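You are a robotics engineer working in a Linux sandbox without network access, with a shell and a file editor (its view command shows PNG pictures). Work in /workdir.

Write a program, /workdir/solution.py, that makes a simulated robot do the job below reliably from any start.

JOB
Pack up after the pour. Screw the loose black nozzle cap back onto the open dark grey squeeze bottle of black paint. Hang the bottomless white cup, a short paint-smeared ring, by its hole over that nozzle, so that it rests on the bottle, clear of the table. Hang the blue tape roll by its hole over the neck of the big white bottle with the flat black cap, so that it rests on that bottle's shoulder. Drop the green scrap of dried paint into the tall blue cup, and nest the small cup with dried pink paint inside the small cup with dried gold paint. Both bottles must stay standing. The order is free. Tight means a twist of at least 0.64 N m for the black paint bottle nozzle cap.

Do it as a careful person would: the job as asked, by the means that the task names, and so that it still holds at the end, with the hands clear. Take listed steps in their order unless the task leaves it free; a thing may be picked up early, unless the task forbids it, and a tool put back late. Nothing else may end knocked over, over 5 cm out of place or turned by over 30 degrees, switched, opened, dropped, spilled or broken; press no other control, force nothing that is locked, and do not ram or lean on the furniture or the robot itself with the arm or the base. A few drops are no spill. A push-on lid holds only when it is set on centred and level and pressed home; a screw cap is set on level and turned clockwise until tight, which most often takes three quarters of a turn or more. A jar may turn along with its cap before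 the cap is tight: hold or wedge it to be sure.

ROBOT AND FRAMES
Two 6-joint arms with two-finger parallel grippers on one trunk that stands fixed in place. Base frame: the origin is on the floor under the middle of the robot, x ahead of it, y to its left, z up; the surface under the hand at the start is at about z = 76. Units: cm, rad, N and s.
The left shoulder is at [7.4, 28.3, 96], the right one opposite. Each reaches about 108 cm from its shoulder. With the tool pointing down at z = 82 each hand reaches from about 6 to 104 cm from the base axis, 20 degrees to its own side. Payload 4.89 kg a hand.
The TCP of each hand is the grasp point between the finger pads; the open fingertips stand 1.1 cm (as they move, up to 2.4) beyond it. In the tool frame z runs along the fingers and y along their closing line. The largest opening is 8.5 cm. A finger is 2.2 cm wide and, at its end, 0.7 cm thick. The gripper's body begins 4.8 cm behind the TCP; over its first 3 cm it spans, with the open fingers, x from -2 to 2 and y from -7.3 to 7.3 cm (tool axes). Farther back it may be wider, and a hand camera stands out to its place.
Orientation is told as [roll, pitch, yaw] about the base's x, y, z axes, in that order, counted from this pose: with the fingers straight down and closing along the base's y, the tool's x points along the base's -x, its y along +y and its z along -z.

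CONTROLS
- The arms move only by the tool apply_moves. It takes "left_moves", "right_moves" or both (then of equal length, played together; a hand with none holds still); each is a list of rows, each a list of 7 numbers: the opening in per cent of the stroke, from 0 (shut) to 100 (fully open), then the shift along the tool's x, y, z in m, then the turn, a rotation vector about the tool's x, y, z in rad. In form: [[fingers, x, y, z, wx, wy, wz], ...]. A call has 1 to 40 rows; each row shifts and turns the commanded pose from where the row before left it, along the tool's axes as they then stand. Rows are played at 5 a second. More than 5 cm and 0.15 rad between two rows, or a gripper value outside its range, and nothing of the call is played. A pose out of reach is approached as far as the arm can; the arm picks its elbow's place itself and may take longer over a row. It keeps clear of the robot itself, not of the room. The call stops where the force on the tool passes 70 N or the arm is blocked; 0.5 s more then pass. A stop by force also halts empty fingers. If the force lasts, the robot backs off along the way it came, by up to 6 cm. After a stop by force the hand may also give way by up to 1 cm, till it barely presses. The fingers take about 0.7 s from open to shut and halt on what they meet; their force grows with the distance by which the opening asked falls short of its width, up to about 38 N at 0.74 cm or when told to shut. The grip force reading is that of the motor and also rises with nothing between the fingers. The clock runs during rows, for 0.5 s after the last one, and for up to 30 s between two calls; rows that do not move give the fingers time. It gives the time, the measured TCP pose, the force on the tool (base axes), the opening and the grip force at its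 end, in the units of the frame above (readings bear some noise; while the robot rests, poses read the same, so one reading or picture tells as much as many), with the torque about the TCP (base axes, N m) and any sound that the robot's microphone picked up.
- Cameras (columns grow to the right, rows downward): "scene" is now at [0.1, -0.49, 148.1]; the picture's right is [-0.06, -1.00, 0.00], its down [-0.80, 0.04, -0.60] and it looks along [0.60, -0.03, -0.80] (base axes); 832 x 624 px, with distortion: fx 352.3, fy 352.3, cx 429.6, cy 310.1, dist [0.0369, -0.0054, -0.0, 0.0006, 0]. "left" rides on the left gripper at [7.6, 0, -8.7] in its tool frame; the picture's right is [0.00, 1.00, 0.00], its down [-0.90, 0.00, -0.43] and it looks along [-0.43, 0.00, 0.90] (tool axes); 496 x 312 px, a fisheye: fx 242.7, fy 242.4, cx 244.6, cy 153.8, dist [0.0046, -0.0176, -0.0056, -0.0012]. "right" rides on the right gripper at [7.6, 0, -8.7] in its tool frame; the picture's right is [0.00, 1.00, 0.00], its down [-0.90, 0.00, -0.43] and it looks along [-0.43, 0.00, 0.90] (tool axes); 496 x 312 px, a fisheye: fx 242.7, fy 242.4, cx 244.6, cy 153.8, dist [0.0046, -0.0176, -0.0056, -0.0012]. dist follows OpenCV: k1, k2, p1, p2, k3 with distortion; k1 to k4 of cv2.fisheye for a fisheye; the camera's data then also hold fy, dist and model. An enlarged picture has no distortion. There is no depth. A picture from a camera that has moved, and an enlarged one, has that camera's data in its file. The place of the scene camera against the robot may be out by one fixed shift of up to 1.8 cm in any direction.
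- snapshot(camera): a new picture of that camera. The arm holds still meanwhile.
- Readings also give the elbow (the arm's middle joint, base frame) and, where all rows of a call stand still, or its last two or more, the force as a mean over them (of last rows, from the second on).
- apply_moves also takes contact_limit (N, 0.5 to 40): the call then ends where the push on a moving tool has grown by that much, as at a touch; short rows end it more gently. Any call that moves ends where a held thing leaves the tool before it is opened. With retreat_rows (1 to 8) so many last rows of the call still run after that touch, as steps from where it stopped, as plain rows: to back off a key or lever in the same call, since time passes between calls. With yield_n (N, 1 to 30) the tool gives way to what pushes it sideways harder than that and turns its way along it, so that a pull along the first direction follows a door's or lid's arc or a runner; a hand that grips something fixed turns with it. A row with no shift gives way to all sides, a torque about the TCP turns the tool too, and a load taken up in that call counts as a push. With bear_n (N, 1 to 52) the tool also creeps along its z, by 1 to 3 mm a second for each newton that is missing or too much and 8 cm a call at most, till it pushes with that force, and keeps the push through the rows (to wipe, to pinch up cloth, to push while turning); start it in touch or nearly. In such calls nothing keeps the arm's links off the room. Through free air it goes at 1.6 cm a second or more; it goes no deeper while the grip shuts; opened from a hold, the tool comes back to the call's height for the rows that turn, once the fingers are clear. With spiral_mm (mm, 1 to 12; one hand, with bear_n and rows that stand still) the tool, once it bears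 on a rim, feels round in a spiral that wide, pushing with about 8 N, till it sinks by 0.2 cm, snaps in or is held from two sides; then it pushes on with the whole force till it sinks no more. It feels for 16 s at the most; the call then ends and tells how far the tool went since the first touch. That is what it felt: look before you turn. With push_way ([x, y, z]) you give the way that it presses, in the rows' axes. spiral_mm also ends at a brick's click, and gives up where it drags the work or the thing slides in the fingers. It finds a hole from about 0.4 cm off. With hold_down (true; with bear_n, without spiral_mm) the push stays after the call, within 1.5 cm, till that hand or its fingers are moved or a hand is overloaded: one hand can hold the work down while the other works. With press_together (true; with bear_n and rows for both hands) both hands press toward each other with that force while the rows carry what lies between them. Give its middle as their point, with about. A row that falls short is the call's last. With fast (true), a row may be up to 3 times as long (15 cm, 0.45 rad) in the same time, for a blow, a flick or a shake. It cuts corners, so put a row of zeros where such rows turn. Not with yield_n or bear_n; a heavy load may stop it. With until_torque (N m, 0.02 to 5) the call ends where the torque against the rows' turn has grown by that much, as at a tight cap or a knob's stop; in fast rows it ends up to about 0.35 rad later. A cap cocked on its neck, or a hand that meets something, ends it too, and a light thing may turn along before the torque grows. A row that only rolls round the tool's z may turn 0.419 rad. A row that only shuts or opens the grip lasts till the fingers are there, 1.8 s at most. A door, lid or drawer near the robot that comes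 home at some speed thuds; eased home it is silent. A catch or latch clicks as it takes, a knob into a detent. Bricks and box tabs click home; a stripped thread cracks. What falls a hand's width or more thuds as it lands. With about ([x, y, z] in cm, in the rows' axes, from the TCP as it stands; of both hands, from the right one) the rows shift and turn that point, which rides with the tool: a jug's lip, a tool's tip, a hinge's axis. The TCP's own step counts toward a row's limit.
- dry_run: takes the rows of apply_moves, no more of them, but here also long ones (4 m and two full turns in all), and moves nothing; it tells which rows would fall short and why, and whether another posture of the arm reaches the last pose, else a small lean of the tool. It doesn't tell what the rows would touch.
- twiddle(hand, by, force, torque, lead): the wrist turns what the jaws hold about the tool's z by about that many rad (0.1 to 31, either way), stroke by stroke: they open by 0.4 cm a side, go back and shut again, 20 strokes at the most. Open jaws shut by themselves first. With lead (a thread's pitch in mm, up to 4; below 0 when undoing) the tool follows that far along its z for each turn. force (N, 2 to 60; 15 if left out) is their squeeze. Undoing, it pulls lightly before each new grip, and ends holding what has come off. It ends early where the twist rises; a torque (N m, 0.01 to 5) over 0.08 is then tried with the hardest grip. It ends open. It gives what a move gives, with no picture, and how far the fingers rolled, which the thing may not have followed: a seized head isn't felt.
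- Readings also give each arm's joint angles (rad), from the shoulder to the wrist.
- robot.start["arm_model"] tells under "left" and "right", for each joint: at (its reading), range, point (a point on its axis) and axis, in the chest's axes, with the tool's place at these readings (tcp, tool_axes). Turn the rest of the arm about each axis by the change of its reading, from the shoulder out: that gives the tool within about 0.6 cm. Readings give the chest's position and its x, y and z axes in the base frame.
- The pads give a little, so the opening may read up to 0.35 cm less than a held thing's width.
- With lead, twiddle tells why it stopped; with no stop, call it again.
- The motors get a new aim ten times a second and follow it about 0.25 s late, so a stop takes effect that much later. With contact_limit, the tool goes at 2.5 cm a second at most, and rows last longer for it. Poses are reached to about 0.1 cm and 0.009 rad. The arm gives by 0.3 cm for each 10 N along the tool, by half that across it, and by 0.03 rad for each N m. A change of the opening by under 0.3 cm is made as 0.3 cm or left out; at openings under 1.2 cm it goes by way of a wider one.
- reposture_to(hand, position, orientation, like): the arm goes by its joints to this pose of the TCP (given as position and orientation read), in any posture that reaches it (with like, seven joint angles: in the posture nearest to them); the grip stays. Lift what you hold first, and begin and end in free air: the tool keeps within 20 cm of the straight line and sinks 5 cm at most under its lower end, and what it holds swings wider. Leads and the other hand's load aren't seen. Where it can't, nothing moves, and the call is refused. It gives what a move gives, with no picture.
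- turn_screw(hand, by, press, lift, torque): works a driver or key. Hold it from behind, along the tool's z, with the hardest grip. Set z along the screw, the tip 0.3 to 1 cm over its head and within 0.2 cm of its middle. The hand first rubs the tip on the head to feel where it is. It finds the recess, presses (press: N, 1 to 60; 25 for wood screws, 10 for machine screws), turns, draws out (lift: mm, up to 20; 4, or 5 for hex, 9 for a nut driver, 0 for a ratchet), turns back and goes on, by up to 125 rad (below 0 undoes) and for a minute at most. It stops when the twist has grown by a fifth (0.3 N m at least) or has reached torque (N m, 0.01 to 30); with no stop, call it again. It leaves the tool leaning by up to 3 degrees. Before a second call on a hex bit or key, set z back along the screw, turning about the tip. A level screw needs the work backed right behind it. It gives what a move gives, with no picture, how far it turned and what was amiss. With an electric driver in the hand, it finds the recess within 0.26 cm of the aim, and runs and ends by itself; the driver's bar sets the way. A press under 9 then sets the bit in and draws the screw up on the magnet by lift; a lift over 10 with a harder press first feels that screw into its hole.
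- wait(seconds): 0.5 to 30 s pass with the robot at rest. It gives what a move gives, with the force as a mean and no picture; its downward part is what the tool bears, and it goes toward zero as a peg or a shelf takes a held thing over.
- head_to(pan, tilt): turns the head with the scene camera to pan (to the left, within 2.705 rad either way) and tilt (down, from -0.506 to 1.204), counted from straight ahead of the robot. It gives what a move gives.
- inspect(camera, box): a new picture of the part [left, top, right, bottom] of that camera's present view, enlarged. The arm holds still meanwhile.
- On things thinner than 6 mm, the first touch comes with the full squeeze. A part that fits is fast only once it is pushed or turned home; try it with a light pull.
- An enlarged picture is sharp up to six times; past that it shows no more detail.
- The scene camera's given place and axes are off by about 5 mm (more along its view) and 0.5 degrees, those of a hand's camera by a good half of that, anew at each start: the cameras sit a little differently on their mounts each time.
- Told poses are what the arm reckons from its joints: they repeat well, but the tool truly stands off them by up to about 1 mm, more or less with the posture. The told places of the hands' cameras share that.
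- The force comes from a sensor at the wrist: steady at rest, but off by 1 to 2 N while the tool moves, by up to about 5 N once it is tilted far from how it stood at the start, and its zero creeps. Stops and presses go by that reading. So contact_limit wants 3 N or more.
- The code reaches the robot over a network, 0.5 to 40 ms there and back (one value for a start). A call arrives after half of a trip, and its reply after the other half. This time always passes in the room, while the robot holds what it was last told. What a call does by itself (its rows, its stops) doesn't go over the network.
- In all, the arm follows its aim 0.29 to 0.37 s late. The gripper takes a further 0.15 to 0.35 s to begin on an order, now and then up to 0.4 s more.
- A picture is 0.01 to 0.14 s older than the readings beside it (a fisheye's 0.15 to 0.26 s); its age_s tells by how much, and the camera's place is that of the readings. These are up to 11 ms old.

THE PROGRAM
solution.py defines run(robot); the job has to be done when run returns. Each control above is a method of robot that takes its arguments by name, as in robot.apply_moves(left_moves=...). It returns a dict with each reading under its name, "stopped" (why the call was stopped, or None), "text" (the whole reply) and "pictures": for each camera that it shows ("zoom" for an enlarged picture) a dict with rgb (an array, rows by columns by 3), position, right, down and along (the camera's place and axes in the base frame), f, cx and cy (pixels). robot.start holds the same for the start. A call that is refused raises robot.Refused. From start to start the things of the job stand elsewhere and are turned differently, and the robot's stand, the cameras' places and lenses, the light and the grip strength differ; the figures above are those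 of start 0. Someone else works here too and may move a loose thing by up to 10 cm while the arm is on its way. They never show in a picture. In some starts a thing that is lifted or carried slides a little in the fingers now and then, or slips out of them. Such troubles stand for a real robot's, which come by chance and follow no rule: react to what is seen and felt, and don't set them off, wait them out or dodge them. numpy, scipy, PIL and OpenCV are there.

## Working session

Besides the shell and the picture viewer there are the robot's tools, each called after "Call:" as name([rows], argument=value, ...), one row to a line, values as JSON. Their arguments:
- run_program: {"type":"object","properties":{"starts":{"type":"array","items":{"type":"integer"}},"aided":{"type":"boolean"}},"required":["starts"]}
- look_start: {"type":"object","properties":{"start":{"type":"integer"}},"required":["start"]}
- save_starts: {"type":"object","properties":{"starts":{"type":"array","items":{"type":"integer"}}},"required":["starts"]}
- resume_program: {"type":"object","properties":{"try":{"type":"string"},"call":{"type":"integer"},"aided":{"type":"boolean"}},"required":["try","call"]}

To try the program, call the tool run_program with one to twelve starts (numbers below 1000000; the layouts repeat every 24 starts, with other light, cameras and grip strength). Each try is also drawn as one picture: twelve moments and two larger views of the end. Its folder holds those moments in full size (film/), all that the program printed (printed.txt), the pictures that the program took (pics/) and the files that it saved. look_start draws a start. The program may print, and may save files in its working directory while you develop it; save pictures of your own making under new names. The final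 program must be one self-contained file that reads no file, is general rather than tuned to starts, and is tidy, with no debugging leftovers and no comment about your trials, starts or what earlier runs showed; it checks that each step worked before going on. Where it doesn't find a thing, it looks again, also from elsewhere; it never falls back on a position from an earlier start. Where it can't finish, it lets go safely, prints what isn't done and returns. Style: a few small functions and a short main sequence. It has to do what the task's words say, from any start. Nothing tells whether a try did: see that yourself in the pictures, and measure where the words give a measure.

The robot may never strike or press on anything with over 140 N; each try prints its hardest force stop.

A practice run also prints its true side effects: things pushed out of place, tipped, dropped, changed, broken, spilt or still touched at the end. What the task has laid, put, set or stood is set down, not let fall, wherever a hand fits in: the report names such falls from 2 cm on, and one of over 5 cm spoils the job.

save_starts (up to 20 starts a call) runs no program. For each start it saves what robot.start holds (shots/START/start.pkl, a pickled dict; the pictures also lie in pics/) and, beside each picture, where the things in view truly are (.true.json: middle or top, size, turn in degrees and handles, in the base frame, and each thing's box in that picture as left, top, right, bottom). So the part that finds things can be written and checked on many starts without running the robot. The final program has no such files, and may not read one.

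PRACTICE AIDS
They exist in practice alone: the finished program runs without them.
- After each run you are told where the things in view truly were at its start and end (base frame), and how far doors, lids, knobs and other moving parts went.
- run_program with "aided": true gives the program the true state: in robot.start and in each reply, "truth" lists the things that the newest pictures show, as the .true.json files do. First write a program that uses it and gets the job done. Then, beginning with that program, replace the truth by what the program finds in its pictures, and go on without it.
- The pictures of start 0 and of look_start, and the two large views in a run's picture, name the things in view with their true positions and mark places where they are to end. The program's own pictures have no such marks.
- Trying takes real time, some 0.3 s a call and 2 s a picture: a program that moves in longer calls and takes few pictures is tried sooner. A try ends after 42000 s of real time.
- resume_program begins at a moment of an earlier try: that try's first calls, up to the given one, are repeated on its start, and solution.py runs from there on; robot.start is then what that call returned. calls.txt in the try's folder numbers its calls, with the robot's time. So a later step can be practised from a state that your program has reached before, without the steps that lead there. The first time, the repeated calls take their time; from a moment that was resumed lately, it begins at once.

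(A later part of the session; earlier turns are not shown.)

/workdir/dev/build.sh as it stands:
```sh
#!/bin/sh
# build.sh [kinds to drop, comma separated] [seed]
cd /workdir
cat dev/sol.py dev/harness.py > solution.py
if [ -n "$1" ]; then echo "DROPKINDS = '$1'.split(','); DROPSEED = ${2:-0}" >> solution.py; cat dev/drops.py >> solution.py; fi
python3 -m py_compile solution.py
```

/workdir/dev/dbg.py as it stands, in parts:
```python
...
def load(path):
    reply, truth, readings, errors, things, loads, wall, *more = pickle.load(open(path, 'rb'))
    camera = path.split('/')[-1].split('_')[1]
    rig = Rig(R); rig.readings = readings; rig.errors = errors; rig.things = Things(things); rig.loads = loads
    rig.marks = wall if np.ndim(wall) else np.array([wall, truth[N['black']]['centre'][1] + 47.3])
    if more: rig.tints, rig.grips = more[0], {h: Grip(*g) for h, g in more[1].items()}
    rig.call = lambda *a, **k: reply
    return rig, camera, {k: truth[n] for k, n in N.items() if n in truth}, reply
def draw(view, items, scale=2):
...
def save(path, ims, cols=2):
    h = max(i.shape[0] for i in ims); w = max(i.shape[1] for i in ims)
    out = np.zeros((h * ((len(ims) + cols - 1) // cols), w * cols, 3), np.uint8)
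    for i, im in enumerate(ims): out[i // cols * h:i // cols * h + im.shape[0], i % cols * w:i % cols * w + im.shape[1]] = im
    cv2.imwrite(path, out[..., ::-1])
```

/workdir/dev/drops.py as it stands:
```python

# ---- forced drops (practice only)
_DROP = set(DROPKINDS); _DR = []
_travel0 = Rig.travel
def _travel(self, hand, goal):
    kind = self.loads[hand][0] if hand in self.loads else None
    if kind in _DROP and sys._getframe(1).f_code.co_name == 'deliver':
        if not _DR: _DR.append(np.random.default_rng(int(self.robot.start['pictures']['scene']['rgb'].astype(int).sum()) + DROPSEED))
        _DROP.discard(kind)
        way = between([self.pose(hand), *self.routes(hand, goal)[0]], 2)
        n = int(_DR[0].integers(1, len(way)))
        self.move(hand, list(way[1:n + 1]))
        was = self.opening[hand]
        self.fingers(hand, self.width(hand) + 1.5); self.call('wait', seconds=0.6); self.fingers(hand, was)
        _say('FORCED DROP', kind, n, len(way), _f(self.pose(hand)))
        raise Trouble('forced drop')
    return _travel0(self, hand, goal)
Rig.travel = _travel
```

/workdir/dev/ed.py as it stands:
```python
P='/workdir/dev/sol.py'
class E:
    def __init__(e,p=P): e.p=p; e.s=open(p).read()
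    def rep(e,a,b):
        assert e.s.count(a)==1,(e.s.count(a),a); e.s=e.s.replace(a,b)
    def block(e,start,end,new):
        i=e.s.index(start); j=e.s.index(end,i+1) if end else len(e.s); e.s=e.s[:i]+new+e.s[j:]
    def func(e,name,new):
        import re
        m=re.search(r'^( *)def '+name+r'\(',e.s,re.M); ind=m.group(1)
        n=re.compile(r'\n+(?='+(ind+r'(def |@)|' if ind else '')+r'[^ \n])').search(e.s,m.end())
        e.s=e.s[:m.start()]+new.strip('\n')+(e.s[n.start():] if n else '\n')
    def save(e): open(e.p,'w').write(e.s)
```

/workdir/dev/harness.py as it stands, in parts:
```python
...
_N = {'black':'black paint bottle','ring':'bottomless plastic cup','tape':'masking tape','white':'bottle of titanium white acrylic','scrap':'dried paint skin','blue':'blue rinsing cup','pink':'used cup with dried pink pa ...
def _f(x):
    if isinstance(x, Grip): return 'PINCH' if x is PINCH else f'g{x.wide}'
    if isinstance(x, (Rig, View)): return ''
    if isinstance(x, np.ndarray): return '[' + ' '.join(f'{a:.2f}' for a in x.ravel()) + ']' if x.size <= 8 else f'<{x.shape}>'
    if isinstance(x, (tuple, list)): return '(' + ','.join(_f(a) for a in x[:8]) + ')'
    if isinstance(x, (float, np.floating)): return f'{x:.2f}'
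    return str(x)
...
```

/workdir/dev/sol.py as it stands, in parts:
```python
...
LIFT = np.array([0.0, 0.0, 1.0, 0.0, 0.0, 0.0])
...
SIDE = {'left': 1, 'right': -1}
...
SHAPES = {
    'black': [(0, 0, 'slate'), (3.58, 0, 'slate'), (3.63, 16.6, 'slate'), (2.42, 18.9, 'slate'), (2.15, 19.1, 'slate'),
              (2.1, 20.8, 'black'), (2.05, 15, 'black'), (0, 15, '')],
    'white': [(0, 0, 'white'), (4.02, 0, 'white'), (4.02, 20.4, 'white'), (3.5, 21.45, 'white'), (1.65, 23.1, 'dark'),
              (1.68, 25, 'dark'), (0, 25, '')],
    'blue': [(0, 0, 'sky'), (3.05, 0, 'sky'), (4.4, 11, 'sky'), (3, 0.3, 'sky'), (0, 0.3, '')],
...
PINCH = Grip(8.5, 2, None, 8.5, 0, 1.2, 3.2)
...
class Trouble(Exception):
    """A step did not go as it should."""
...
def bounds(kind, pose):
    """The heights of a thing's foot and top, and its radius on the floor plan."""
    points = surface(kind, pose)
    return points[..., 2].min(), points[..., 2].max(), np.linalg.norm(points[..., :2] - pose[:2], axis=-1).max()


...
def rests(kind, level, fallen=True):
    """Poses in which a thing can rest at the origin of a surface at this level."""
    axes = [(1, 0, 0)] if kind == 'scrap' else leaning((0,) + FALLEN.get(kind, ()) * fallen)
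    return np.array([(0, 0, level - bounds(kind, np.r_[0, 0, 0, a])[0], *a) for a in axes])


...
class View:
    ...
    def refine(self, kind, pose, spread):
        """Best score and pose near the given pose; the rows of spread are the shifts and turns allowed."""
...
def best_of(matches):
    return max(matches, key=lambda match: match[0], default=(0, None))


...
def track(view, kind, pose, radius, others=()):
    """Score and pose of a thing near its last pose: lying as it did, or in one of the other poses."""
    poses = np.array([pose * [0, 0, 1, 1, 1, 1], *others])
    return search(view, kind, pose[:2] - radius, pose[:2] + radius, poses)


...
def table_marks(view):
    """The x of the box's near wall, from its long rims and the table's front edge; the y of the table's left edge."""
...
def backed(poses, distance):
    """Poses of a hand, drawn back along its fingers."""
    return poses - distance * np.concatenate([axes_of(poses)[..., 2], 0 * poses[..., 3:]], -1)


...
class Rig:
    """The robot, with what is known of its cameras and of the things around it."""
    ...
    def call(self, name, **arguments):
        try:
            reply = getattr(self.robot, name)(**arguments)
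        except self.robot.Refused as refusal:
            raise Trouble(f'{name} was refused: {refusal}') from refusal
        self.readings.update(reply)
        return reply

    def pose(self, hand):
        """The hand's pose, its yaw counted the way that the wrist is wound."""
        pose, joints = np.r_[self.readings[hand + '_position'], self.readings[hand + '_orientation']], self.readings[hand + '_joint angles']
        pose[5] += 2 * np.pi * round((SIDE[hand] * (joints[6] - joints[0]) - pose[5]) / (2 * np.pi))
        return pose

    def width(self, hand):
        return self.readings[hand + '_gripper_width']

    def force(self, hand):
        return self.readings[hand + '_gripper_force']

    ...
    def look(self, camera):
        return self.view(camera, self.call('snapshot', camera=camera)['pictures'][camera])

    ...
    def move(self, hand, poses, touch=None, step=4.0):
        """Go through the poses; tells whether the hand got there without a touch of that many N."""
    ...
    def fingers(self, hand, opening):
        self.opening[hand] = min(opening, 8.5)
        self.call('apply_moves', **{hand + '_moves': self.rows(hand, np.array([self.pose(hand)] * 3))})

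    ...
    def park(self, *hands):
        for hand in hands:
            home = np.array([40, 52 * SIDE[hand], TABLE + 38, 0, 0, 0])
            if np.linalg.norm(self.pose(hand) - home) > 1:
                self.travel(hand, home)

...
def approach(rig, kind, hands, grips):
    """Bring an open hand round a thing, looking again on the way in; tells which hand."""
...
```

```bash
cd /workdir && for s in 56 57; do grep -n -E "fingers|left the tool|^ *pick|choose|^ *!!|TRUE|put_down " runs/031_start$s/log.txt | awk '/FORCED|TRUE ring/{f=1} f' | awk '{$1=$1};1' | grep -v -E " w (8|7)\.[0-9]+ " | cut -c1-150 | sed -n 8,50p; echo; done
```

```text
281: #208 fingers left [83.07 2.58 104.16 -0.14 -0.26 -0.59] w 0.0 26.7 F [0.3, -2.2, 1.3]
283: !! deliver Trouble('forced drop')
285: #210 fingers left [83.07 2.58 104.16 -0.14 -0.26 -0.59] w 2.0 0.0 F [0.3, -2.2, 1.9]
317: TRUE ring rel 35.2 -4.1 z 88.0 tilt 98 found ERR [0.03 0.24 -0.11] tilt 99/98
318: pick (ring) #229 t=362
320: choose (left,[85.12 1.67 88.48 0.00 -0.65 -1.32]) room [2.05] marks [62.00 52.00]
334: #242 fingers left [85.07 1.40 88.47 0.00 -0.65 -1.32] w 6.64 0.1 F [1.4, -3.5, 3.5]
335: #243 fingers left [85.07 1.40 88.47 0.00 -0.65 -1.32] w 6.32 0.2 F [1.3, -3.4, 3.6]
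336: #244 fingers left [85.07 1.41 88.43 0.00 -0.65 -1.32] w 6.0 2.2 F [1.5, -3.2, 3.9] stopped in row 2 (left hand): the held thing left the tool; st
337: #245 fingers left [85.06 1.42 88.44 0.00 -0.65 -1.32] w 6.05 10.8 F [1.0, -3.4, 4.2] stopped in row 2 (left hand): the held thing left the tool; 
338: #246 move left [85.06 1.40 94.46 0.01 -0.65 -1.32] w 4.72 0.1 F [1.4, -4.0, 3.2] stopped in row 4 (left hand): the held thing left the tool; stop
339: !! pick Trouble('stopped in row 4 (left hand): the held thing left the tool; the commanded pose is now the measured one')
354: TRUE ring rel 34.5 -1.6 z 86.8 tilt 180 found ERR [-0.04 0.06 -0.03] tilt 180/180
355: pick (ring) #255 t=401
357: choose (left,[84.16 3.86 87.81 0.00 -0.38 -0.79]) room [1.48] marks [62.00 51.88]
370: #266 fingers left [84.32 3.56 87.41 -0.01 -0.38 -0.78] w 6.69 0.0 F [1.8, -2.1, 2.4]
371: #267 fingers left [84.32 3.57 87.43 -0.01 -0.38 -0.78] w 6.32 0.5 F [1.3, -2.0, 3.0]
372: #268 fingers left [84.30 3.57 87.44 -0.01 -0.38 -0.78] w 5.92 2.7 F [0.8, -2.4, 4.3]
373: #269 fingers left [84.34 3.59 87.36 -0.00 -0.38 -0.78] w 6.56 0.0 F [1.6, -2.2, 3.2] stopped in row 2 (left hand): the held thing left the tool; 
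374: #270 fingers left [84.32 3.60 87.44 -0.00 -0.38 -0.78] w 5.52 9.0 F [0.5, -2.1, 5.0]
377: put_down (left) #271 t=426
378: choose (left,[48.95 36.04 79.91 0.00 1.30 1.57]) room [5.50] marks [62.00 51.88]
468: TRUE ring rel -1.0 30.0 z 78.9 tilt 98 found ERR [0.08 -0.04 0.11] tilt 99/98
469: pick (ring) #328 t=502
471: choose (left,[49.08 35.25 79.69 0.00 0.26 1.59]) room [3.52] marks [62.00 51.88]
482: choose (left,[48.55 36.57 79.61 0.00 0.26 -0.10]) room [2.92] marks [62.00 51.88]
487: choose (left,[48.96 35.15 79.70 0.00 0.26 1.56]) room [3.38] marks [62.00 51.88]
500: #353 fingers left [48.96 35.05 79.77 -0.00 0.26 1.57] w 6.64 0.0 F [1.5, -1.5, 0.4]
501: #354 fingers left [48.96 35.05 79.77 -0.00 0.26 1.57] w 6.32 0.0 F [1.2, -1.6, 0.5]
502: #355 fingers left [48.97 35.05 79.75 -0.00 0.26 1.57] w 6.0 1.5 F [1.8, -1.7, 2.6]
503: #356 fingers left [48.95 35.08 79.73 -0.00 0.26 1.57] w 6.08 8.7 F [1.6, -1.7, 2.1] stopped in row 2 (left hand): the held thing left the tool; s
504: #357 move left [48.98 35.15 85.67 -0.00 0.26 1.57] w 6.16 1.7 F [1.6, -1.0, 0.6] stopped in row 4 (left hand): the held thing left the tool; stop
505: !! pick Trouble('stopped in row 4 (left hand): the held thing left the tool; the commanded pose is now the measured one')
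520: TRUE ring rel -0.9 38.7 z 77.9 tilt 0 found ERR [0.23 0.40 -0.03] tilt 0/0
521: pick (ring) #366 t=554
523: choose (left,[50.63 41.94 80.52 -0.14 0.00 0.52]) room [5.93] marks [62.00 51.88]
535: #376 fingers left [50.68 41.85 80.27 -0.14 -0.00 0.52] w 0.56 30.9 F [0.6, -2.1, 0.7]
539: choose (left,[49.13 2.45 98.65 -0.14 0.04 -0.26]) room [7.61] marks [62.00 51.88]
549: #385 fingers left [49.27 2.70 99.76 -0.14 0.01 -0.26] w 1.47 0.2 F [1.1, -2.4, 2.9]
561: TRUE tape rel -5.0 -37.1 z 77.2 tilt 0 found ERR [-0.17 0.26 0.02] tilt 0/0
562: pick (tape) #392 t=591
564: choose (right,[43.61 -36.28 79.18 0.00 0.00 -0.26]) room [10.75] marks [62.00 51.88]
576: #402 fingers right [43.85 -36.53 79.15 -0.01 -0.00 -0.26] w 1.63 33.0 F [1.0, 0.6, -0.8]

430: #317 fingers left [50.54 6.39 107.78 -0.14 -0.27 -0.52] w 0.0 34.0 F [-0.4, 1.0, -0.1]
432: !! deliver Trouble('forced drop')
434: #319 fingers left [50.54 6.39 107.78 -0.14 -0.27 -0.52] w 2.0 0.1 F [-0.3, 1.2, 0.1]
447: TRUE ring rel 4.0 -30.6 z 79.1 tilt 98 found ERR [-0.02 0.25 -0.08] tilt 99/98
448: pick (ring) #326 t=501
450: choose (right,[53.76 -20.71 79.75 0.00 0.52 -2.10]) room [1.90] marks [62.12 57.00]
463: #337 fingers right [53.77 -20.95 79.72 0.00 0.52 -2.10] w 6.63 0.9 F [0.2, -0.4, 2.3]
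464: #338 fingers right [53.74 -20.97 79.79 0.00 0.52 -2.10] w 6.24 2.7 F [0.0, -0.8, 2.7]
465: #339 fingers right [53.72 -20.96 79.72 0.00 0.52 -2.10] w 6.03 1.4 F [0.6, -0.7, 1.3] stopped in row 2 (right hand): the held thing left the tool
466: #340 fingers right [53.72 -20.99 79.69 0.00 0.52 -2.10] w 5.95 1.5 F [0.5, -0.9, 1.4] stopped in row 2 (right hand): the held thing left the tool
467: #341 fingers right [53.68 -21.01 79.72 0.00 0.52 -2.10] w 5.88 19.9 F [0.3, -0.4, 2.6] stopped in row 2 (right hand): the held thing left the too
468: #342 move right [53.68 -21.04 85.75 0.01 0.52 -2.10] w 5.25 0.0 F [0.6, -0.4, 0.6] stopped in row 4 (right hand): the held thing left the tool; s
469: !! pick Trouble('stopped in row 4 (right hand): the held thing left the tool; the commanded pose is now the measured one')
484: TRUE ring rel 3.1 -29.5 z 77.9 tilt 180 found ERR [-0.06 0.23 -0.03] tilt 180/180
485: pick (ring) #351 t=539
487: choose (right,[52.77 -19.73 78.79 0.00 -0.52 1.05]) room [1.94] marks [62.12 57.00]
500: #362 fingers right [53.08 -19.46 78.79 -0.00 -0.52 1.05] w 6.63 0.1 F [0.2, -0.8, 1.3]
501: #363 fingers right [53.07 -19.47 78.84 -0.00 -0.52 1.05] w 6.19 1.0 F [0.3, -0.8, 2.5]
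502: #364 fingers right [53.08 -19.48 78.86 -0.01 -0.52 1.05] w 6.01 3.0 F [0.3, -0.5, 4.0]
503: #365 fingers right [53.04 -19.45 78.80 -0.01 -0.53 1.05] w 5.72 9.0 F [0.1, -0.9, 1.9]
504: #366 move right [53.09 -19.44 84.45 -0.00 -0.52 1.04] w 5.59 0.1 F [0.7, -0.6, 0.8] stopped in row 4 (right hand): the held thing left the tool; 
505: !! pick Trouble('stopped in row 4 (right hand): the held thing left the tool; the commanded pose is now the measured one')
520: TRUE ring rel 3.1 -29.8 z 77.9 tilt 180 found ERR [-0.10 0.23 -0.03] tilt 180/180
521: pick (ring) #375 t=575
523: choose (right,[52.74 -20.03 78.79 0.00 -0.52 1.05]) room [1.94] marks [62.12 57.00]
536: #386 fingers right [53.08 -19.86 78.76 0.00 -0.52 1.04] w 6.63 0.1 F [0.3, -0.6, 1.2]
537: #387 fingers right [53.08 -19.86 78.76 0.00 -0.52 1.04] w 6.32 0.4 F [0.3, -0.7, 1.2]
538: #388 fingers right [53.05 -19.85 78.86 0.00 -0.52 1.04] w 5.85 3.0 F [0.4, -1.1, 3.5]
539: #389 fingers right [53.03 -19.87 78.85 0.00 -0.52 1.04] w 5.67 4.5 F [0.1, -0.7, 4.4]
540: #390 fingers right [53.07 -19.86 78.77 -0.00 -0.52 1.05] w 5.36 11.8 F [0.1, -1.3, 3.3]
541: #391 move right [53.07 -19.88 84.75 -0.00 -0.52 1.05] w 5.25 0.1 F [0.7, -0.6, 0.8] stopped in row 4 (right hand): the held thing left the tool; 
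542: !! pick Trouble('stopped in row 4 (right hand): the held thing left the tool; the commanded pose is now the measured one')
557: TRUE ring rel 3.9 -30.3 z 77.9 tilt 180 found ERR [-0.04 0.23 -0.03] tilt 180/180
558: pick (ring) #400 t=612
560: choose (right,[53.60 -20.52 78.79 0.00 -0.52 1.05]) room [1.94] marks [62.12 57.00]
573: #411 fingers right [53.67 -20.79 78.75 0.00 -0.52 1.04] w 6.63 0.0 F [0.4, -0.6, 1.3]
574: #412 fingers right [53.67 -20.79 78.75 0.00 -0.52 1.04] w 6.32 0.0 F [0.5, -0.8, 1.4]
575: #413 fingers right [53.63 -20.82 78.84 0.00 -0.52 1.04] w 5.85 3.3 F [0.5, -1.0, 3.8]
576: #414 fingers right [53.62 -20.83 78.85 -0.00 -0.52 1.04] w 5.67 4.7 F [0.0, -0.8, 5.2]
577: #415 fingers right [53.67 -20.79 78.69 -0.00 -0.52 1.05] w 5.72 0.2 F [0.6, -0.6, 1.9]
578: #416 fingers right [53.68 -20.79 78.81 -0.00 -0.52 1.05] w 5.28 18.0 F [0.1, -0.7, 2.4]
581: put_down (right) #417 t=640
582: choose (right,[49.08 -45.05 80.01 0.00 1.30 -1.57]) room [5.50] marks [62.12 57.00]
```

```bash
cd /workdir && cat dev/x_scrap.py; grep -n "" runs/031_start57/calls.txt | sed -n '346,352p;322,327p' | cut -c1-120; ls runs/031_start57 | grep -v pkl
```

```text
def run(robot):
    rig = Rig(robot)
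    face_table(rig); survey(rig, [k for k in SHAPES if k not in ('ring',)]); calibrate(rig)
    home = rig.things['scrap'].copy(); hand = 'left'
    modes = [(5, 3.9), (5, 3.3), (5, 2.6), (4.2, 3.3)]; res = {m: [] for m in modes}
    for n in range(48):
        w, tight = modes[n % len(modes)]; way = 'long'
        p = rig.things['scrap']; yaw = np.arctan2(p[4], p[3]) + (np.pi / 2 if way == 'long' else 0)
        yaw = (yaw + 0.8 + np.pi / 2) % np.pi - np.pi / 2 - 0.8
        g = np.r_[p[:2], TABLE + 0.05 + tips(w), 0, 0, yaw]
        rig.opening[hand] = 6.6 if way == 'long' else 4.5
        rig.travel(hand, g + 6 * LIFT)
        s, p = track(rig.look(hand), 'scrap', p, 3)
        if s < 0.2: print('lost'); break
        g[:2] = p[:2]
        rig.move(hand, [g], step=2)
        rig.fingers(hand, tight)
        a = f"{way} {tight} w {rig.width(hand)} f {rig.force(hand)} Fz {rig.readings['left_wrist_force'][2]}"
        try:
            rig.move(hand, [rig.pose(hand) + 3 * LIFT], step=2)
            rig.move(hand, [np.r_[home[:2], g[2] + 3, 0, 0, -1.52 if way == 'long' else 0.05]], step=2)
            b = f'-> {rig.width(hand)} {rig.force(hand)}'
            rig.move(hand, [rig.pose(hand) - 2.8 * LIFT], step=2)
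        except Trouble as t: b = 'LEFT'
        rig.fingers(hand, 6.6); rig.move(hand, [rig.pose(hand) + 6 * LIFT])
        s, p = track(rig.look(hand), 'scrap', home, 6); rig.things['scrap'] = p
        res[w, tight].append('X' if b == 'LEFT' or float(b.split()[2]) < 1 else b.split()[2].split('.')[0]); _say(a, b)
    for m, r in res.items(): print(m, ' '.join(r))
322:322 501.0 s apply_moves
323:323 501.1 s snapshot
324:324 501.3 s inspect
325:325 501.7 s snapshot
326:326 502.7 s inspect
327:327 503.2 s dry_run
346:346 534.2 s dry_run
347:347 539.1 s apply_moves
348:348 539.1 s snapshot
349:349 539.3 s inspect
350:350 539.6 s snapshot
351:351 540.5 s inspect
352:352 541.1 s dry_run
calls.txt
film
film.png
log.txt
pics
printed.txt
solution.py
```

```bash
cd /workdir && cat > dev/x_pinch.py <<'E'
def run(robot):
    rig = Rig(robot)
    rig.call('wait', seconds=0.5)
    view = rig.look('scene'); rig.marks = table_marks(view)
    def true(k):
        t = _T[_N[k]]; tl = np.radians(t['tilt']); return np.r_[t['centre'], np.sin(tl), 0, np.cos(tl)]
    for k in SHAPES:
        if k != 'scrap' and _N[k] in _T: rig.things[k] = true(k)
    for tight in (5.3, 5.0, 4.6, 4.0, 0, 0):
        try:
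            hand = approach(rig, 'ring', SIDE, [PINCH])
            rig.fingers(hand, tight)
            a = f"{tight} pose {_f(rig.pose(hand))} w {rig.width(hand)} f {rig.force(hand)}"
            try:
                rig.move(hand, [rig.pose(hand) + 1.5 * LIFT], step=2)
                rig.look(hand)
                b = f"-> {rig.width(hand)} {rig.force(hand)} {_T[_N['ring']]['centre']} {_T[_N['ring']]['tilt']}"
                rig.move(hand, [rig.pose(hand) - 1.4 * LIFT], step=2)
            except Trouble as t: b = 'LEFT'
            rig.fingers(hand, 8.5); rig.move(hand, [backed(rig.pose(hand), 10)])
            rig.look(hand); rig.things['ring'] = true('ring')
            print(a, b, 'after', _T[_N['ring']]['centre'], _T[_N['ring']]['tilt'], _T[_N['ring']].get('size'))
        except Trouble as t: print(tight, t); break
    rig.park(*SIDE)
E
cat dev/sol.py dev/harness.py dev/x_pinch.py > solution.py && python3 -m py_compile solution.py
```

```text
(no output)
```

Call:
resume_program(try="031_start57", call=347, aided=true)

```text
start 57: the program ran to its end; ended at 664 s after 121 calls; force stops 0; side effects: rinse cup tipped; open cup tipped; paint skin on the floor; open cup broken; rinse cup was pushed out of place; rinse cup was dropped, not set down; picture: runs/034_start57/film.png
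truly, at the start (base frame, cm): black paint bottle middle [50.0, 10.0, 86.4], turned -90.0 degrees; bottomless plastic cup middle [95.0, 10.0, 86.8], turned -90.0 degrees; masking tape middle [45.0, -27.0, 77.2], turned -90.0 degrees; bottle of titanium white acrylic middle [52.0, -10.0, 88.4], turned -90.0 degrees; dried paint skin middle [38.9, 21.9, 76.6], turned 0.0 degrees; blue rinsing cup middle [52.0, 25.0, 81.5], turned -90.0 degrees; used cup with dried pink paint middle [39.0, 2.0, 79.0], turned -90.0 degrees; used cup with dried gold paint middle [39.0, -12.0, 79.0], turned -90.0 degrees; titanium white acrylic cap middle [52.0, -10.0, 100.3], turned -90.0 degrees; black paint bottle nozzle cap middle [49.0, 38.0, 78.3], turned -90.0 degrees
truly, at the end (base frame, cm): black paint bottle middle [50.0, 10.0, 86.4], turned -89.0 degrees; bottomless plastic cup middle [54.0, -19.4, 77.9], turned -101.0 degrees; masking tape middle [45.0, -27.0, 77.2], turned -90.0 degrees; bottle of titanium white acrylic middle [52.0, -10.0, 88.4], turned -90.0 degrees; dried paint skin middle [83.4, 95.0, 0.6], turned -15.0 degrees; blue rinsing cup middle [70.8, 94.4, 3.7], turned 136.0 degrees; used cup with dried pink paint middle [39.0, -12.0, 81.1], turned -107.0 degrees; used cup with dried gold paint middle [39.0, -12.0, 79.0], turned -88.0 degrees
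truly, parts that move: paint spinner turns from 0 (shut) to 360 (open) degrees: -0 at the start, -0 to -0 on the way, 0 at the end
5.3 pose [52.77 -20.24 78.75 0.00 -0.53 1.05] w 5.51 f 9.3 -> 5.51 8.4 [53.2, -19.5, 79.3] 179 after [53.2, -19.5, 77.9] 180 [6.7, 6.7, 3.9]
5.0 pose [53.00 -20.13 78.80 -0.01 -0.53 1.04] w 5.41 f 17.0 -> 5.41 16.5 [53.4, -19.5, 79.3] 179 after [53.4, -19.5, 77.9] 180 [6.7, 6.7, 3.9]
4.6 pose [53.19 -20.15 78.80 -0.00 -0.53 1.05] w 5.15 f 24.8 -> 5.15 26.4 [53.6, -19.5, 79.1] 179 after [53.6, -19.5, 77.9] 180 [6.7, 6.7, 3.9]
4.0 pose [53.46 -20.06 78.76 0.01 -0.53 1.04] w 4.97 f 35.2 -> 4.97 34.2 [53.8, -19.5, 79.2] 179 after [53.8, -19.5, 77.9] 180 [6.7, 6.7, 3.9]
0 pose [53.92 -19.68 78.39 0.00 -0.53 1.05] w 4.89 f 36.7 -> 4.89 36.3 [54.0, -19.4, 79.3] 179 after [54.0, -19.4, 77.9] 180 [6.7, 6.7, 3.9]
0 could not get round the ring
```

```bash
cd /workdir && sed -i 's/for tight in (5.3, 5.0, 4.6, 4.0, 0, 0)/for tight in (5.0, 4.6)/' dev/x_pinch.py && cat dev/sol.py dev/harness.py dev/x_pinch.py > solution.py; cat runs/031_start57/printed.txt | tail -12 | cut -c1-250
```

```text
Trouble with the scrap: stopped in row 4 (left hand): the held thing left the tool; the commanded pose is now the measured one.
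Trouble with the scrap: stopped in row 4 (left hand): the held thing left the tool; the commanded pose is now the measured one.
Trouble with the scrap: stopped in row 4 (left hand): the held thing left the tool; the commanded pose is now the measured one.
Trouble with the scrap: the scrap is not in sight.
Trouble with the cap: forced drop.
Trouble with the ring: forced drop.
Trouble with the ring: stopped in row 4 (right hand): the held thing left the tool; the commanded pose is now the measured one.
Trouble with the ring: stopped in row 4 (right hand): the held thing left the tool; the commanded pose is now the measured one.
Trouble with the ring: stopped in row 4 (right hand): the held thing left the tool; the commanded pose is now the measured one.
Not done: scrap
```

Call:
resume_program(try="031_start57", call=347, aided=true)

```text
start 57: the program ran to its end; ended at 580 s after 36 calls; force stops 0; side effects: rinse cup tipped; open cup tipped; paint skin on the floor; rinse cup was pushed out of place; rinse cup was dropped, not set down; picture: runs/035_start57/film.png
truly, at the start (base frame, cm): black paint bottle middle [50.0, 10.0, 86.4], turned -90.0 degrees; bottomless plastic cup middle [95.0, 10.0, 86.8], turned -90.0 degrees; masking tape middle [45.0, -27.0, 77.2], turned -90.0 degrees; bottle of titanium white acrylic middle [52.0, -10.0, 88.4], turned -90.0 degrees; dried paint skin middle [38.9, 21.9, 76.6], turned 0.0 degrees; blue rinsing cup middle [52.0, 25.0, 81.5], turned -90.0 degrees; used cup with dried pink paint middle [39.0, 2.0, 79.0], turned -90.0 degrees; used cup with dried gold paint middle [39.0, -12.0, 79.0], turned -90.0 degrees; titanium white acrylic cap middle [52.0, -10.0, 100.3], turned -90.0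 degrees; black paint bottle nozzle cap middle [49.0, 38.0, 78.3], turned -90.0 degrees
truly, at the end (base frame, cm): black paint bottle middle [50.0, 10.0, 86.4], turned -89.0 degrees; bottomless plastic cup middle [53.5, -19.5, 77.9], turned -97.0 degrees; masking tape middle [45.0, -27.0, 77.2], turned -90.0 degrees; bottle of titanium white acrylic middle [52.0, -10.0, 88.4], turned -90.0 degrees; blue rinsing cup middle [70.8, 94.4, 3.7], turned 136.0 degrees; used cup with dried pink paint middle [39.0, -12.0, 81.1], turned -107.0 degrees; used cup with dried gold paint middle [39.0, -12.0, 79.0], turned -88.0 degrees
5.0 pose [52.86 -20.23 78.76 0.00 -0.52 1.05] w 5.36 f 17.1 -> 5.36 16.4 [53.2, -19.5, 79.2] 179 after [53.3, -19.5, 77.9] 180 [6.7, 6.7, 3.9]
4.6 pose [53.01 -20.25 78.77 -0.01 -0.53 1.05] w 5.15 f 24.3 -> 5.15 24.1 [53.5, -19.5, 79.2] 179 after [53.5, -19.5, 77.9] 180 [6.7, 6.7, 3.9]
```

```bash
cd /workdir && awk '/TRUE cap rel -9.1/{f=1} f' runs/031_start55/log.txt | awk '{$1=$1};1' | grep -v "^track" | cut -c1-165 | head -42
```

```text
TRUE cap rel -9.1 16.9 z 77.6 tilt 127 found ERR [-0.12 0.24 -0.08] tilt 127/127
pick (cap) #129 t=184
approach (cap,{'left': 1, 'right': -1},(g7.2,PINCH)) #129 t=184
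choose (left,[40.90 22.40 78.74 0.00 1.05 -2.00]) room [1.15] marks [62.00 51.62]
#132 move left [37.24 14.52 83.66 0.00 1.05 -2.00] w 7.23 0.0 F [1.9, -0.8, 2.0]
loosen cap (0.27,[40.50 22.65 78.55 -0.46 0.89 -0.02]) ERR [-0.40 0.75 0.95] tilt 91/127
#134 move left [37.24 14.29 83.79 0.01 1.04 -2.00] w 7.23 0.1 F [2.4, -0.7, 1.8]
dry left hand would fall short: row 7 (row 7: the arm would meet the robot's body; short by 9.0 cm and 0.0 rad; an
choose (left,[40.89 21.91 79.37 0.00 -0.52 -1.09]) room [2.03] marks [62.00 51.62]
#138 move left [38.51 26.33 88.05 0.00 -0.52 -1.09] w 7.23 0.1 F [-0.2, -0.1, -0.5]
loosen cap (0.56,[40.92 21.80 77.54 -0.38 -0.70 -0.60]) ERR [0.02 -0.10 -0.06] tilt 127/127
#140 move left [38.52 26.33 88.04 0.00 -0.52 -1.09] w 7.23 0.0 F [0.0, 0.3, -0.5]
choose (left,[41.06 22.05 78.75 0.00 1.05 -2.07]) room [1.37] marks [62.00 51.62]
#143 move left [36.96 14.44 83.77 0.01 1.05 -2.06] w 7.23 0.1 F [1.9, -0.5, 1.6]
loosen cap (0.51,[41.03 22.37 77.50 -0.33 -0.65 -0.68]) ERR [0.13 0.47 -0.10] tilt 133/127
#145 move left [39.49 19.56 80.75 -0.01 1.04 -2.08] w 7.23 0.0 F [1.8, -1.3, 1.3]
loosen cap (0.27,[40.86 21.84 78.37 -0.46 -0.89 -0.02]) ERR [-0.04 -0.06 0.77] tilt 91/127
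#147 move left [36.58 14.35 84.22 -0.00 1.04 -2.07] w 7.23 0.1 F [2.4, -0.6, 1.0]
choose (left,[40.97 22.06 79.00 0.00 1.05 -2.05]) room [1.44] marks [62.00 51.62]
#150 move left [37.07 14.34 84.02 -0.00 1.04 -2.05] w 7.23 0.0 F [2.2, -1.2, 1.3]
loosen cap (0.28,[40.61 22.76 78.39 -0.45 0.89 -0.02]) ERR [-0.29 0.86 0.79] tilt 91/127
#152 move left [37.07 14.36 83.92 -0.00 1.04 -2.06] w 7.23 0.0 F [1.7, -0.8, 1.3]
dry left hand would fall short: row 7 (row 7: the arm would meet the robot's body; short by 7.6 cm and 0.0 rad; an
choose (left,[41.00 22.01 79.20 0.00 -0.52 -1.10]) room [1.94] marks [62.00 51.62]
#156 move left [38.67 26.51 87.91 0.01 -0.52 -1.10] w 7.23 0.0 F [-0.2, -0.5, -1.3]
loosen cap (0.56,[41.04 21.67 77.37 -0.38 -0.70 -0.60]) ERR [0.14 -0.23 -0.23] tilt 127/127
#158 move left [38.68 26.51 87.91 0.01 -0.52 -1.10] w 7.23 0.1 F [-0.2, -0.2, -1.3]
!! approach Trouble('could not get round the cap')
!! pick Trouble('could not get round the cap')
free_hands () #158 t=221
#160 fingers left [38.68 26.51 87.91 0.01 -0.52 -1.10] w 8.51 0.0 F [-0.4, -0.5, -1.4]
#161 move left [36.88 30.08 94.84 0.01 -0.52 -1.10] w 8.51 0.1 F [-0.2, -0.5, -0.7]
#163 move left [39.85 52.02 113.98 -0.01 -0.00 0.01] w 8.51 0.1 F [0.8, -1.2, -0.6]
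arrived (cap) #163 t=232
loosen cap (0.11,[47.09 3.76 98.70 -0.27 -0.58 0.77]) ERR [6.19 -18.14 21.10] tilt 40/127
-> False
survey ((cap),True) #165 t=232
hunt cap (0.32,[40.86 22.36 77.51 0.79 0.10 -0.60]) ERR [-0.04 0.46 -0.09] tilt 127/127
loosen cap (0.24,[41.21 21.85 78.52 1.00 -0.08 -0.02]) ERR [0.31 -0.05 0.92] tilt 91/127
confirm cap (0.24,[41.21 21.85 78.52 1.00 -0.08 -0.02]) ERR [0.31 -0.05 0.92] tilt 91/127
hunt cap (0.20,[47.68 22.28 77.53 -0.48 0.64 -0.60]) ERR [6.78 0.38 -0.07] tilt 127/127
loosen cap (0.12,[51.09 21.01 78.53 0.90 -0.43 -0.02]) ERR [10.19 -0.89 0.93] tilt 91/127
```

```bash
cd /workdir && cat > dev/t_q.py <<'E'
from dbg import *
ims=[]
def show(kind,pat,poses):
    f=glob.glob(pat)[0]; rig,cam,T,rep=load(f)
    v=rig.view(cam,list(rep['pictures'].values())[0])
    poses=[(v.refine(kind,np.array(p,float),np.diag([.2,.2,0,0,0,.05])),c) for p,c in poses]
    im=draw(v,[(kind,p[1],c) for p,c in poses],1.25 if v.free.shape[1]<600 else 0.75)
    im[cv2.resize(v.free,im.shape[1::-1])<.5]//=2
    ims.append(im); print(f,[round(p[0],2) for p,c in poses])
if __name__=='__main__':
    exec(sys.argv[1]); save('dev/o.png',ims,2)
E
python3 dev/t_q.py "
t=[40.9,21.9,77.6,-0.38,-0.70,-0.60]
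for c in ('c133*','c139*','c144*','c146*'): show('cap','runs/031_start55/'+c,[(t,(0,255,0))])"
```

```text
runs/031_start55/c133_left_approach.pkl [np.float64(0.39)]
runs/031_start55/c139_left_approach.pkl [np.float64(0.56)]
runs/031_start55/c144_left_approach.pkl [np.float64(0.37)]
runs/031_start55/c146_left_approach.pkl [np.float64(0.44)]
```

View /workdir/dev/o.png

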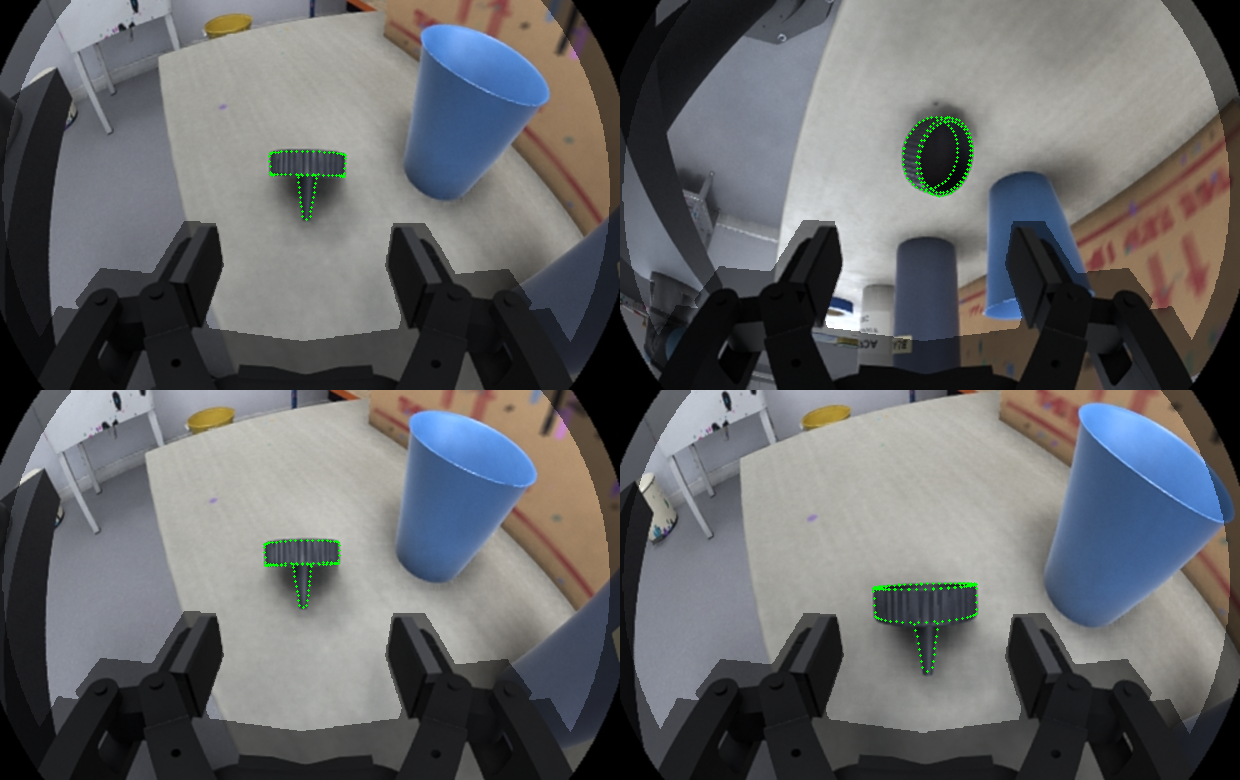

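```bash
cd /workdir && python3 - <<'E'
import sys; sys.path.insert(0,'dev')
from ed import E
e=E()
e.rep("""        return track(view, kind, pose, 1.5, rests(kind, bounds(kind, pose)[0]))
    if kind == 'black'""","""        still = [view.refine(kind, pose, np.diag([size, size, 0, 0, 0, 0.1])) for size in (0.2, 0.5)]
        return best_of([*still, track(view, kind, pose, 1.5, rests(kind, bounds(kind, pose)[0]))])
    if kind == 'black'""")
e.rep("""    for opening in np.arange(7, 0.9, -0.35):
        rig.fingers(hand, opening)
        if rig.force(hand) > 5 and""","""    for opening in np.arange(7, 0.9, -0.32):
        rig.fingers(hand, opening)
        if rig.force(hand) > 10 and""")
e.rep("""        if score < least:
            rig.blanks.append(pose[:3])
            raise Trouble(f'lost sight of the {kind}')
    raise Trouble(f'could not get round the {kind}')""","""        if score < least:
            break
    rig.blanks.append(pose[:3])
    raise Trouble(f'lost sight of the {kind}' if score < least else f'could not get round the {kind}')""")
e.save()
E
sh dev/build.sh; awk '/FORCED DROP cap/{f=1} f' runs/031_start58/log.txt | awk '{$1=$1};1' | grep -v -E "^(track|hunt|loosen|confirm)" | cut -c1-150 | sed -n '8,16p;48,100p'
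```

```text
-> False
survey ((cap),True) #118 t=176
#123 move left [60.00 23.74 109.87 0.00 0.00 0.00] w 8.52 0.1 F [0.2, -0.2, 0.8]
TRUE cap rel 7.9 -0.3 z 77.6 tilt 127 found ERR [-0.08 0.10 -0.07] tilt 127/127
pick (cap) #125 t=183
approach (cap,{'left': 1, 'right': -1},(g7.2,PINCH)) #125 t=183
!! approach Cramped('no hand gets at the cap')
!! pick Cramped('no hand gets at the cap')
set_aside (cap) #125 t=183
#157 fingers left [57.14 4.74 78.71 0.01 -0.65 -0.20] w 5.23 0.1 F [0.7, 0.7, 0.7]
#158 fingers left [57.14 4.74 78.71 0.01 -0.65 -0.20] w 4.92 0.1 F [0.3, 1.0, 0.7]
#159 fingers left [57.14 4.73 78.72 0.01 -0.65 -0.20] w 4.63 1.7 F [0.9, 1.0, 1.4]
#160 fingers left [57.13 4.74 78.73 0.01 -0.65 -0.20] w 4.63 17.9 F [0.4, 1.2, 0.9]
#161 move left [57.13 4.78 84.77 0.01 -0.65 -0.20] w 4.63 17.5 F [-0.2, 0.8, 0.0]
-> left
put_down (left) #161 t=230
choose (left,[39.61 43.91 78.67 0.00 1.05 1.05]) room [3.30] marks [62.00 51.88]
#164 move left [39.79 44.03 82.67 0.01 1.05 1.05] w 4.63 16.9 F [-1.2, -0.5, 3.0]
#165 move left [39.53 43.94 78.74 0.00 1.05 1.05] w 4.63 17.8 F [-1.1, -0.7, 4.0] stopped in row 15 (left hand): the force on the tool changed stopped
let_go (left) #165 t=242
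#166 fingers left [39.53 43.94 78.74 0.00 1.05 1.05] w 6.72 0.1 F [-0.3, -0.8, 3.6]
#167 move left [39.52 43.92 86.73 0.00 1.05 1.05] w 6.72 0.1 F [-0.6, -0.5, 2.9] heard: thud
put_back () #167 t=245
pick (black) #167 t=245
approach (black,{'left': 1, 'right': -1},(g7.2)) #167 t=245
choose (left,[49.02 34.90 97.58 0.00 0.00 0.26]) room [7.38] marks [62.00 51.88]
#170 move left [48.94 35.02 107.67 0.00 -0.00 0.26] w 7.2 0.0 F [-0.2, 0.3, 0.4]
#172 move left [48.99 35.00 101.52 0.00 0.00 0.26] w 7.2 0.0 F [-0.2, -0.1, 1.0]
#174 move left [49.03 34.98 97.57 0.00 0.00 0.26] w 7.2 0.1 F [-0.1, 0.0, 0.4]
#176 move left [49.03 34.98 97.59 0.00 -0.00 0.26] w 7.2 0.1 F [0.0, 0.1, 0.7]
-> left
#177 fingers left [49.03 34.99 97.58 -0.00 -0.00 0.26] w 4.37 29.8 F [-0.2, 0.5, 0.6]
#178 move left [49.01 34.98 99.56 -0.00 0.00 0.26] w 4.37 29.3 F [0.2, 0.0, -3.5]
-> left
put_down (left,(([49.93 5.01 86.40 0.00 0.00 1.00],0))) #178 t=260
choose (left,[49.97 5.00 97.59 0.00 -0.00 0.25]) room [7.24] marks [62.00 51.88]
#181 move left [38.88 22.52 99.66 0.00 -0.00 0.26] w 0.31 2.2 F [0.3, 0.2, 0.2] stopped in row 6 (left hand): the held thing left the tool; stopped in
!! put_down Trouble('stopped in row 6 (left hand): the held thing left the tool; the commanded pose is now the measured one')
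!! put_back Trouble('stopped in row 6 (left hand): the held thing left the tool; the commanded pose is now the measured one')
free_hands () #181 t=262
#183 fingers left [38.88 22.52 99.67 0.00 -0.00 0.26] w 1.99 0.1 F [0.1, 0.0, 0.6]
#184 move left [38.85 22.52 107.67 0.00 -0.00 0.26] w 1.99 0.2 F [-0.2, 0.1, 0.3]
#186 move left [39.99 51.98 114.07 0.00 -0.01 0.00] w 1.99 0.1 F [-0.2, -0.2, 0.4]
arrived (cap) #186 t=272
-> False
survey ((cap),True) #188 t=272
#193 move left [59.95 23.82 109.84 0.01 0.01 -0.01] w 8.47 0.0 F [-0.1, 0.0, 0.8]
#198 move left [60.07 1.87 110.13 -0.01 -0.00 0.01] w 8.47 0.1 F [0.2, 0.4, 0.4]
#202 move left [40.05 52.00 114.05 0.00 0.00 0.00] w 8.47 0.1 F [0.0, -0.4, 0.6]
#204 move right [59.98 -18.13 110.01 -0.00 0.00 0.00] w 8.52 0.1 F [0.1, 0.0, 0.5]
#208 move right [46.02 -20.15 109.87 0.00 -0.01 0.00] w 8.52 0.0 F [0.6, 0.0, 0.3]
#213 move right [39.94 -52.05 114.02 0.01 0.00 0.00] w 8.52 0.1 F [0.4, 0.5, 0.3]
#215 move left [45.89 24.85 110.01 0.01 0.00 -0.01] w 8.47 0.0 F [0.0, 0.1, 0.4]
TRUE cap rel -11.6 9.5 z 77.6 tilt 127 found ERR [17.00 -15.26 0.93] tilt 97/127
pick (cap) #217 t=302
approach (cap,{'left': 1, 'right': -1},(g7.2,PINCH)) #217 t=302
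!! approach Cramped('no hand gets at the cap')
!! pick Cramped('no hand gets at the cap')
set_aside (cap) #217 t=302
pick (blue) #217 t=302
approach (blue,{'left': 1, 'right': -1},(g3)) #217 t=302
choose (left,[49.89 16.32 87.12 0.12 0.00 -0.52]) room [3.79] marks [62.00 51.88]
```

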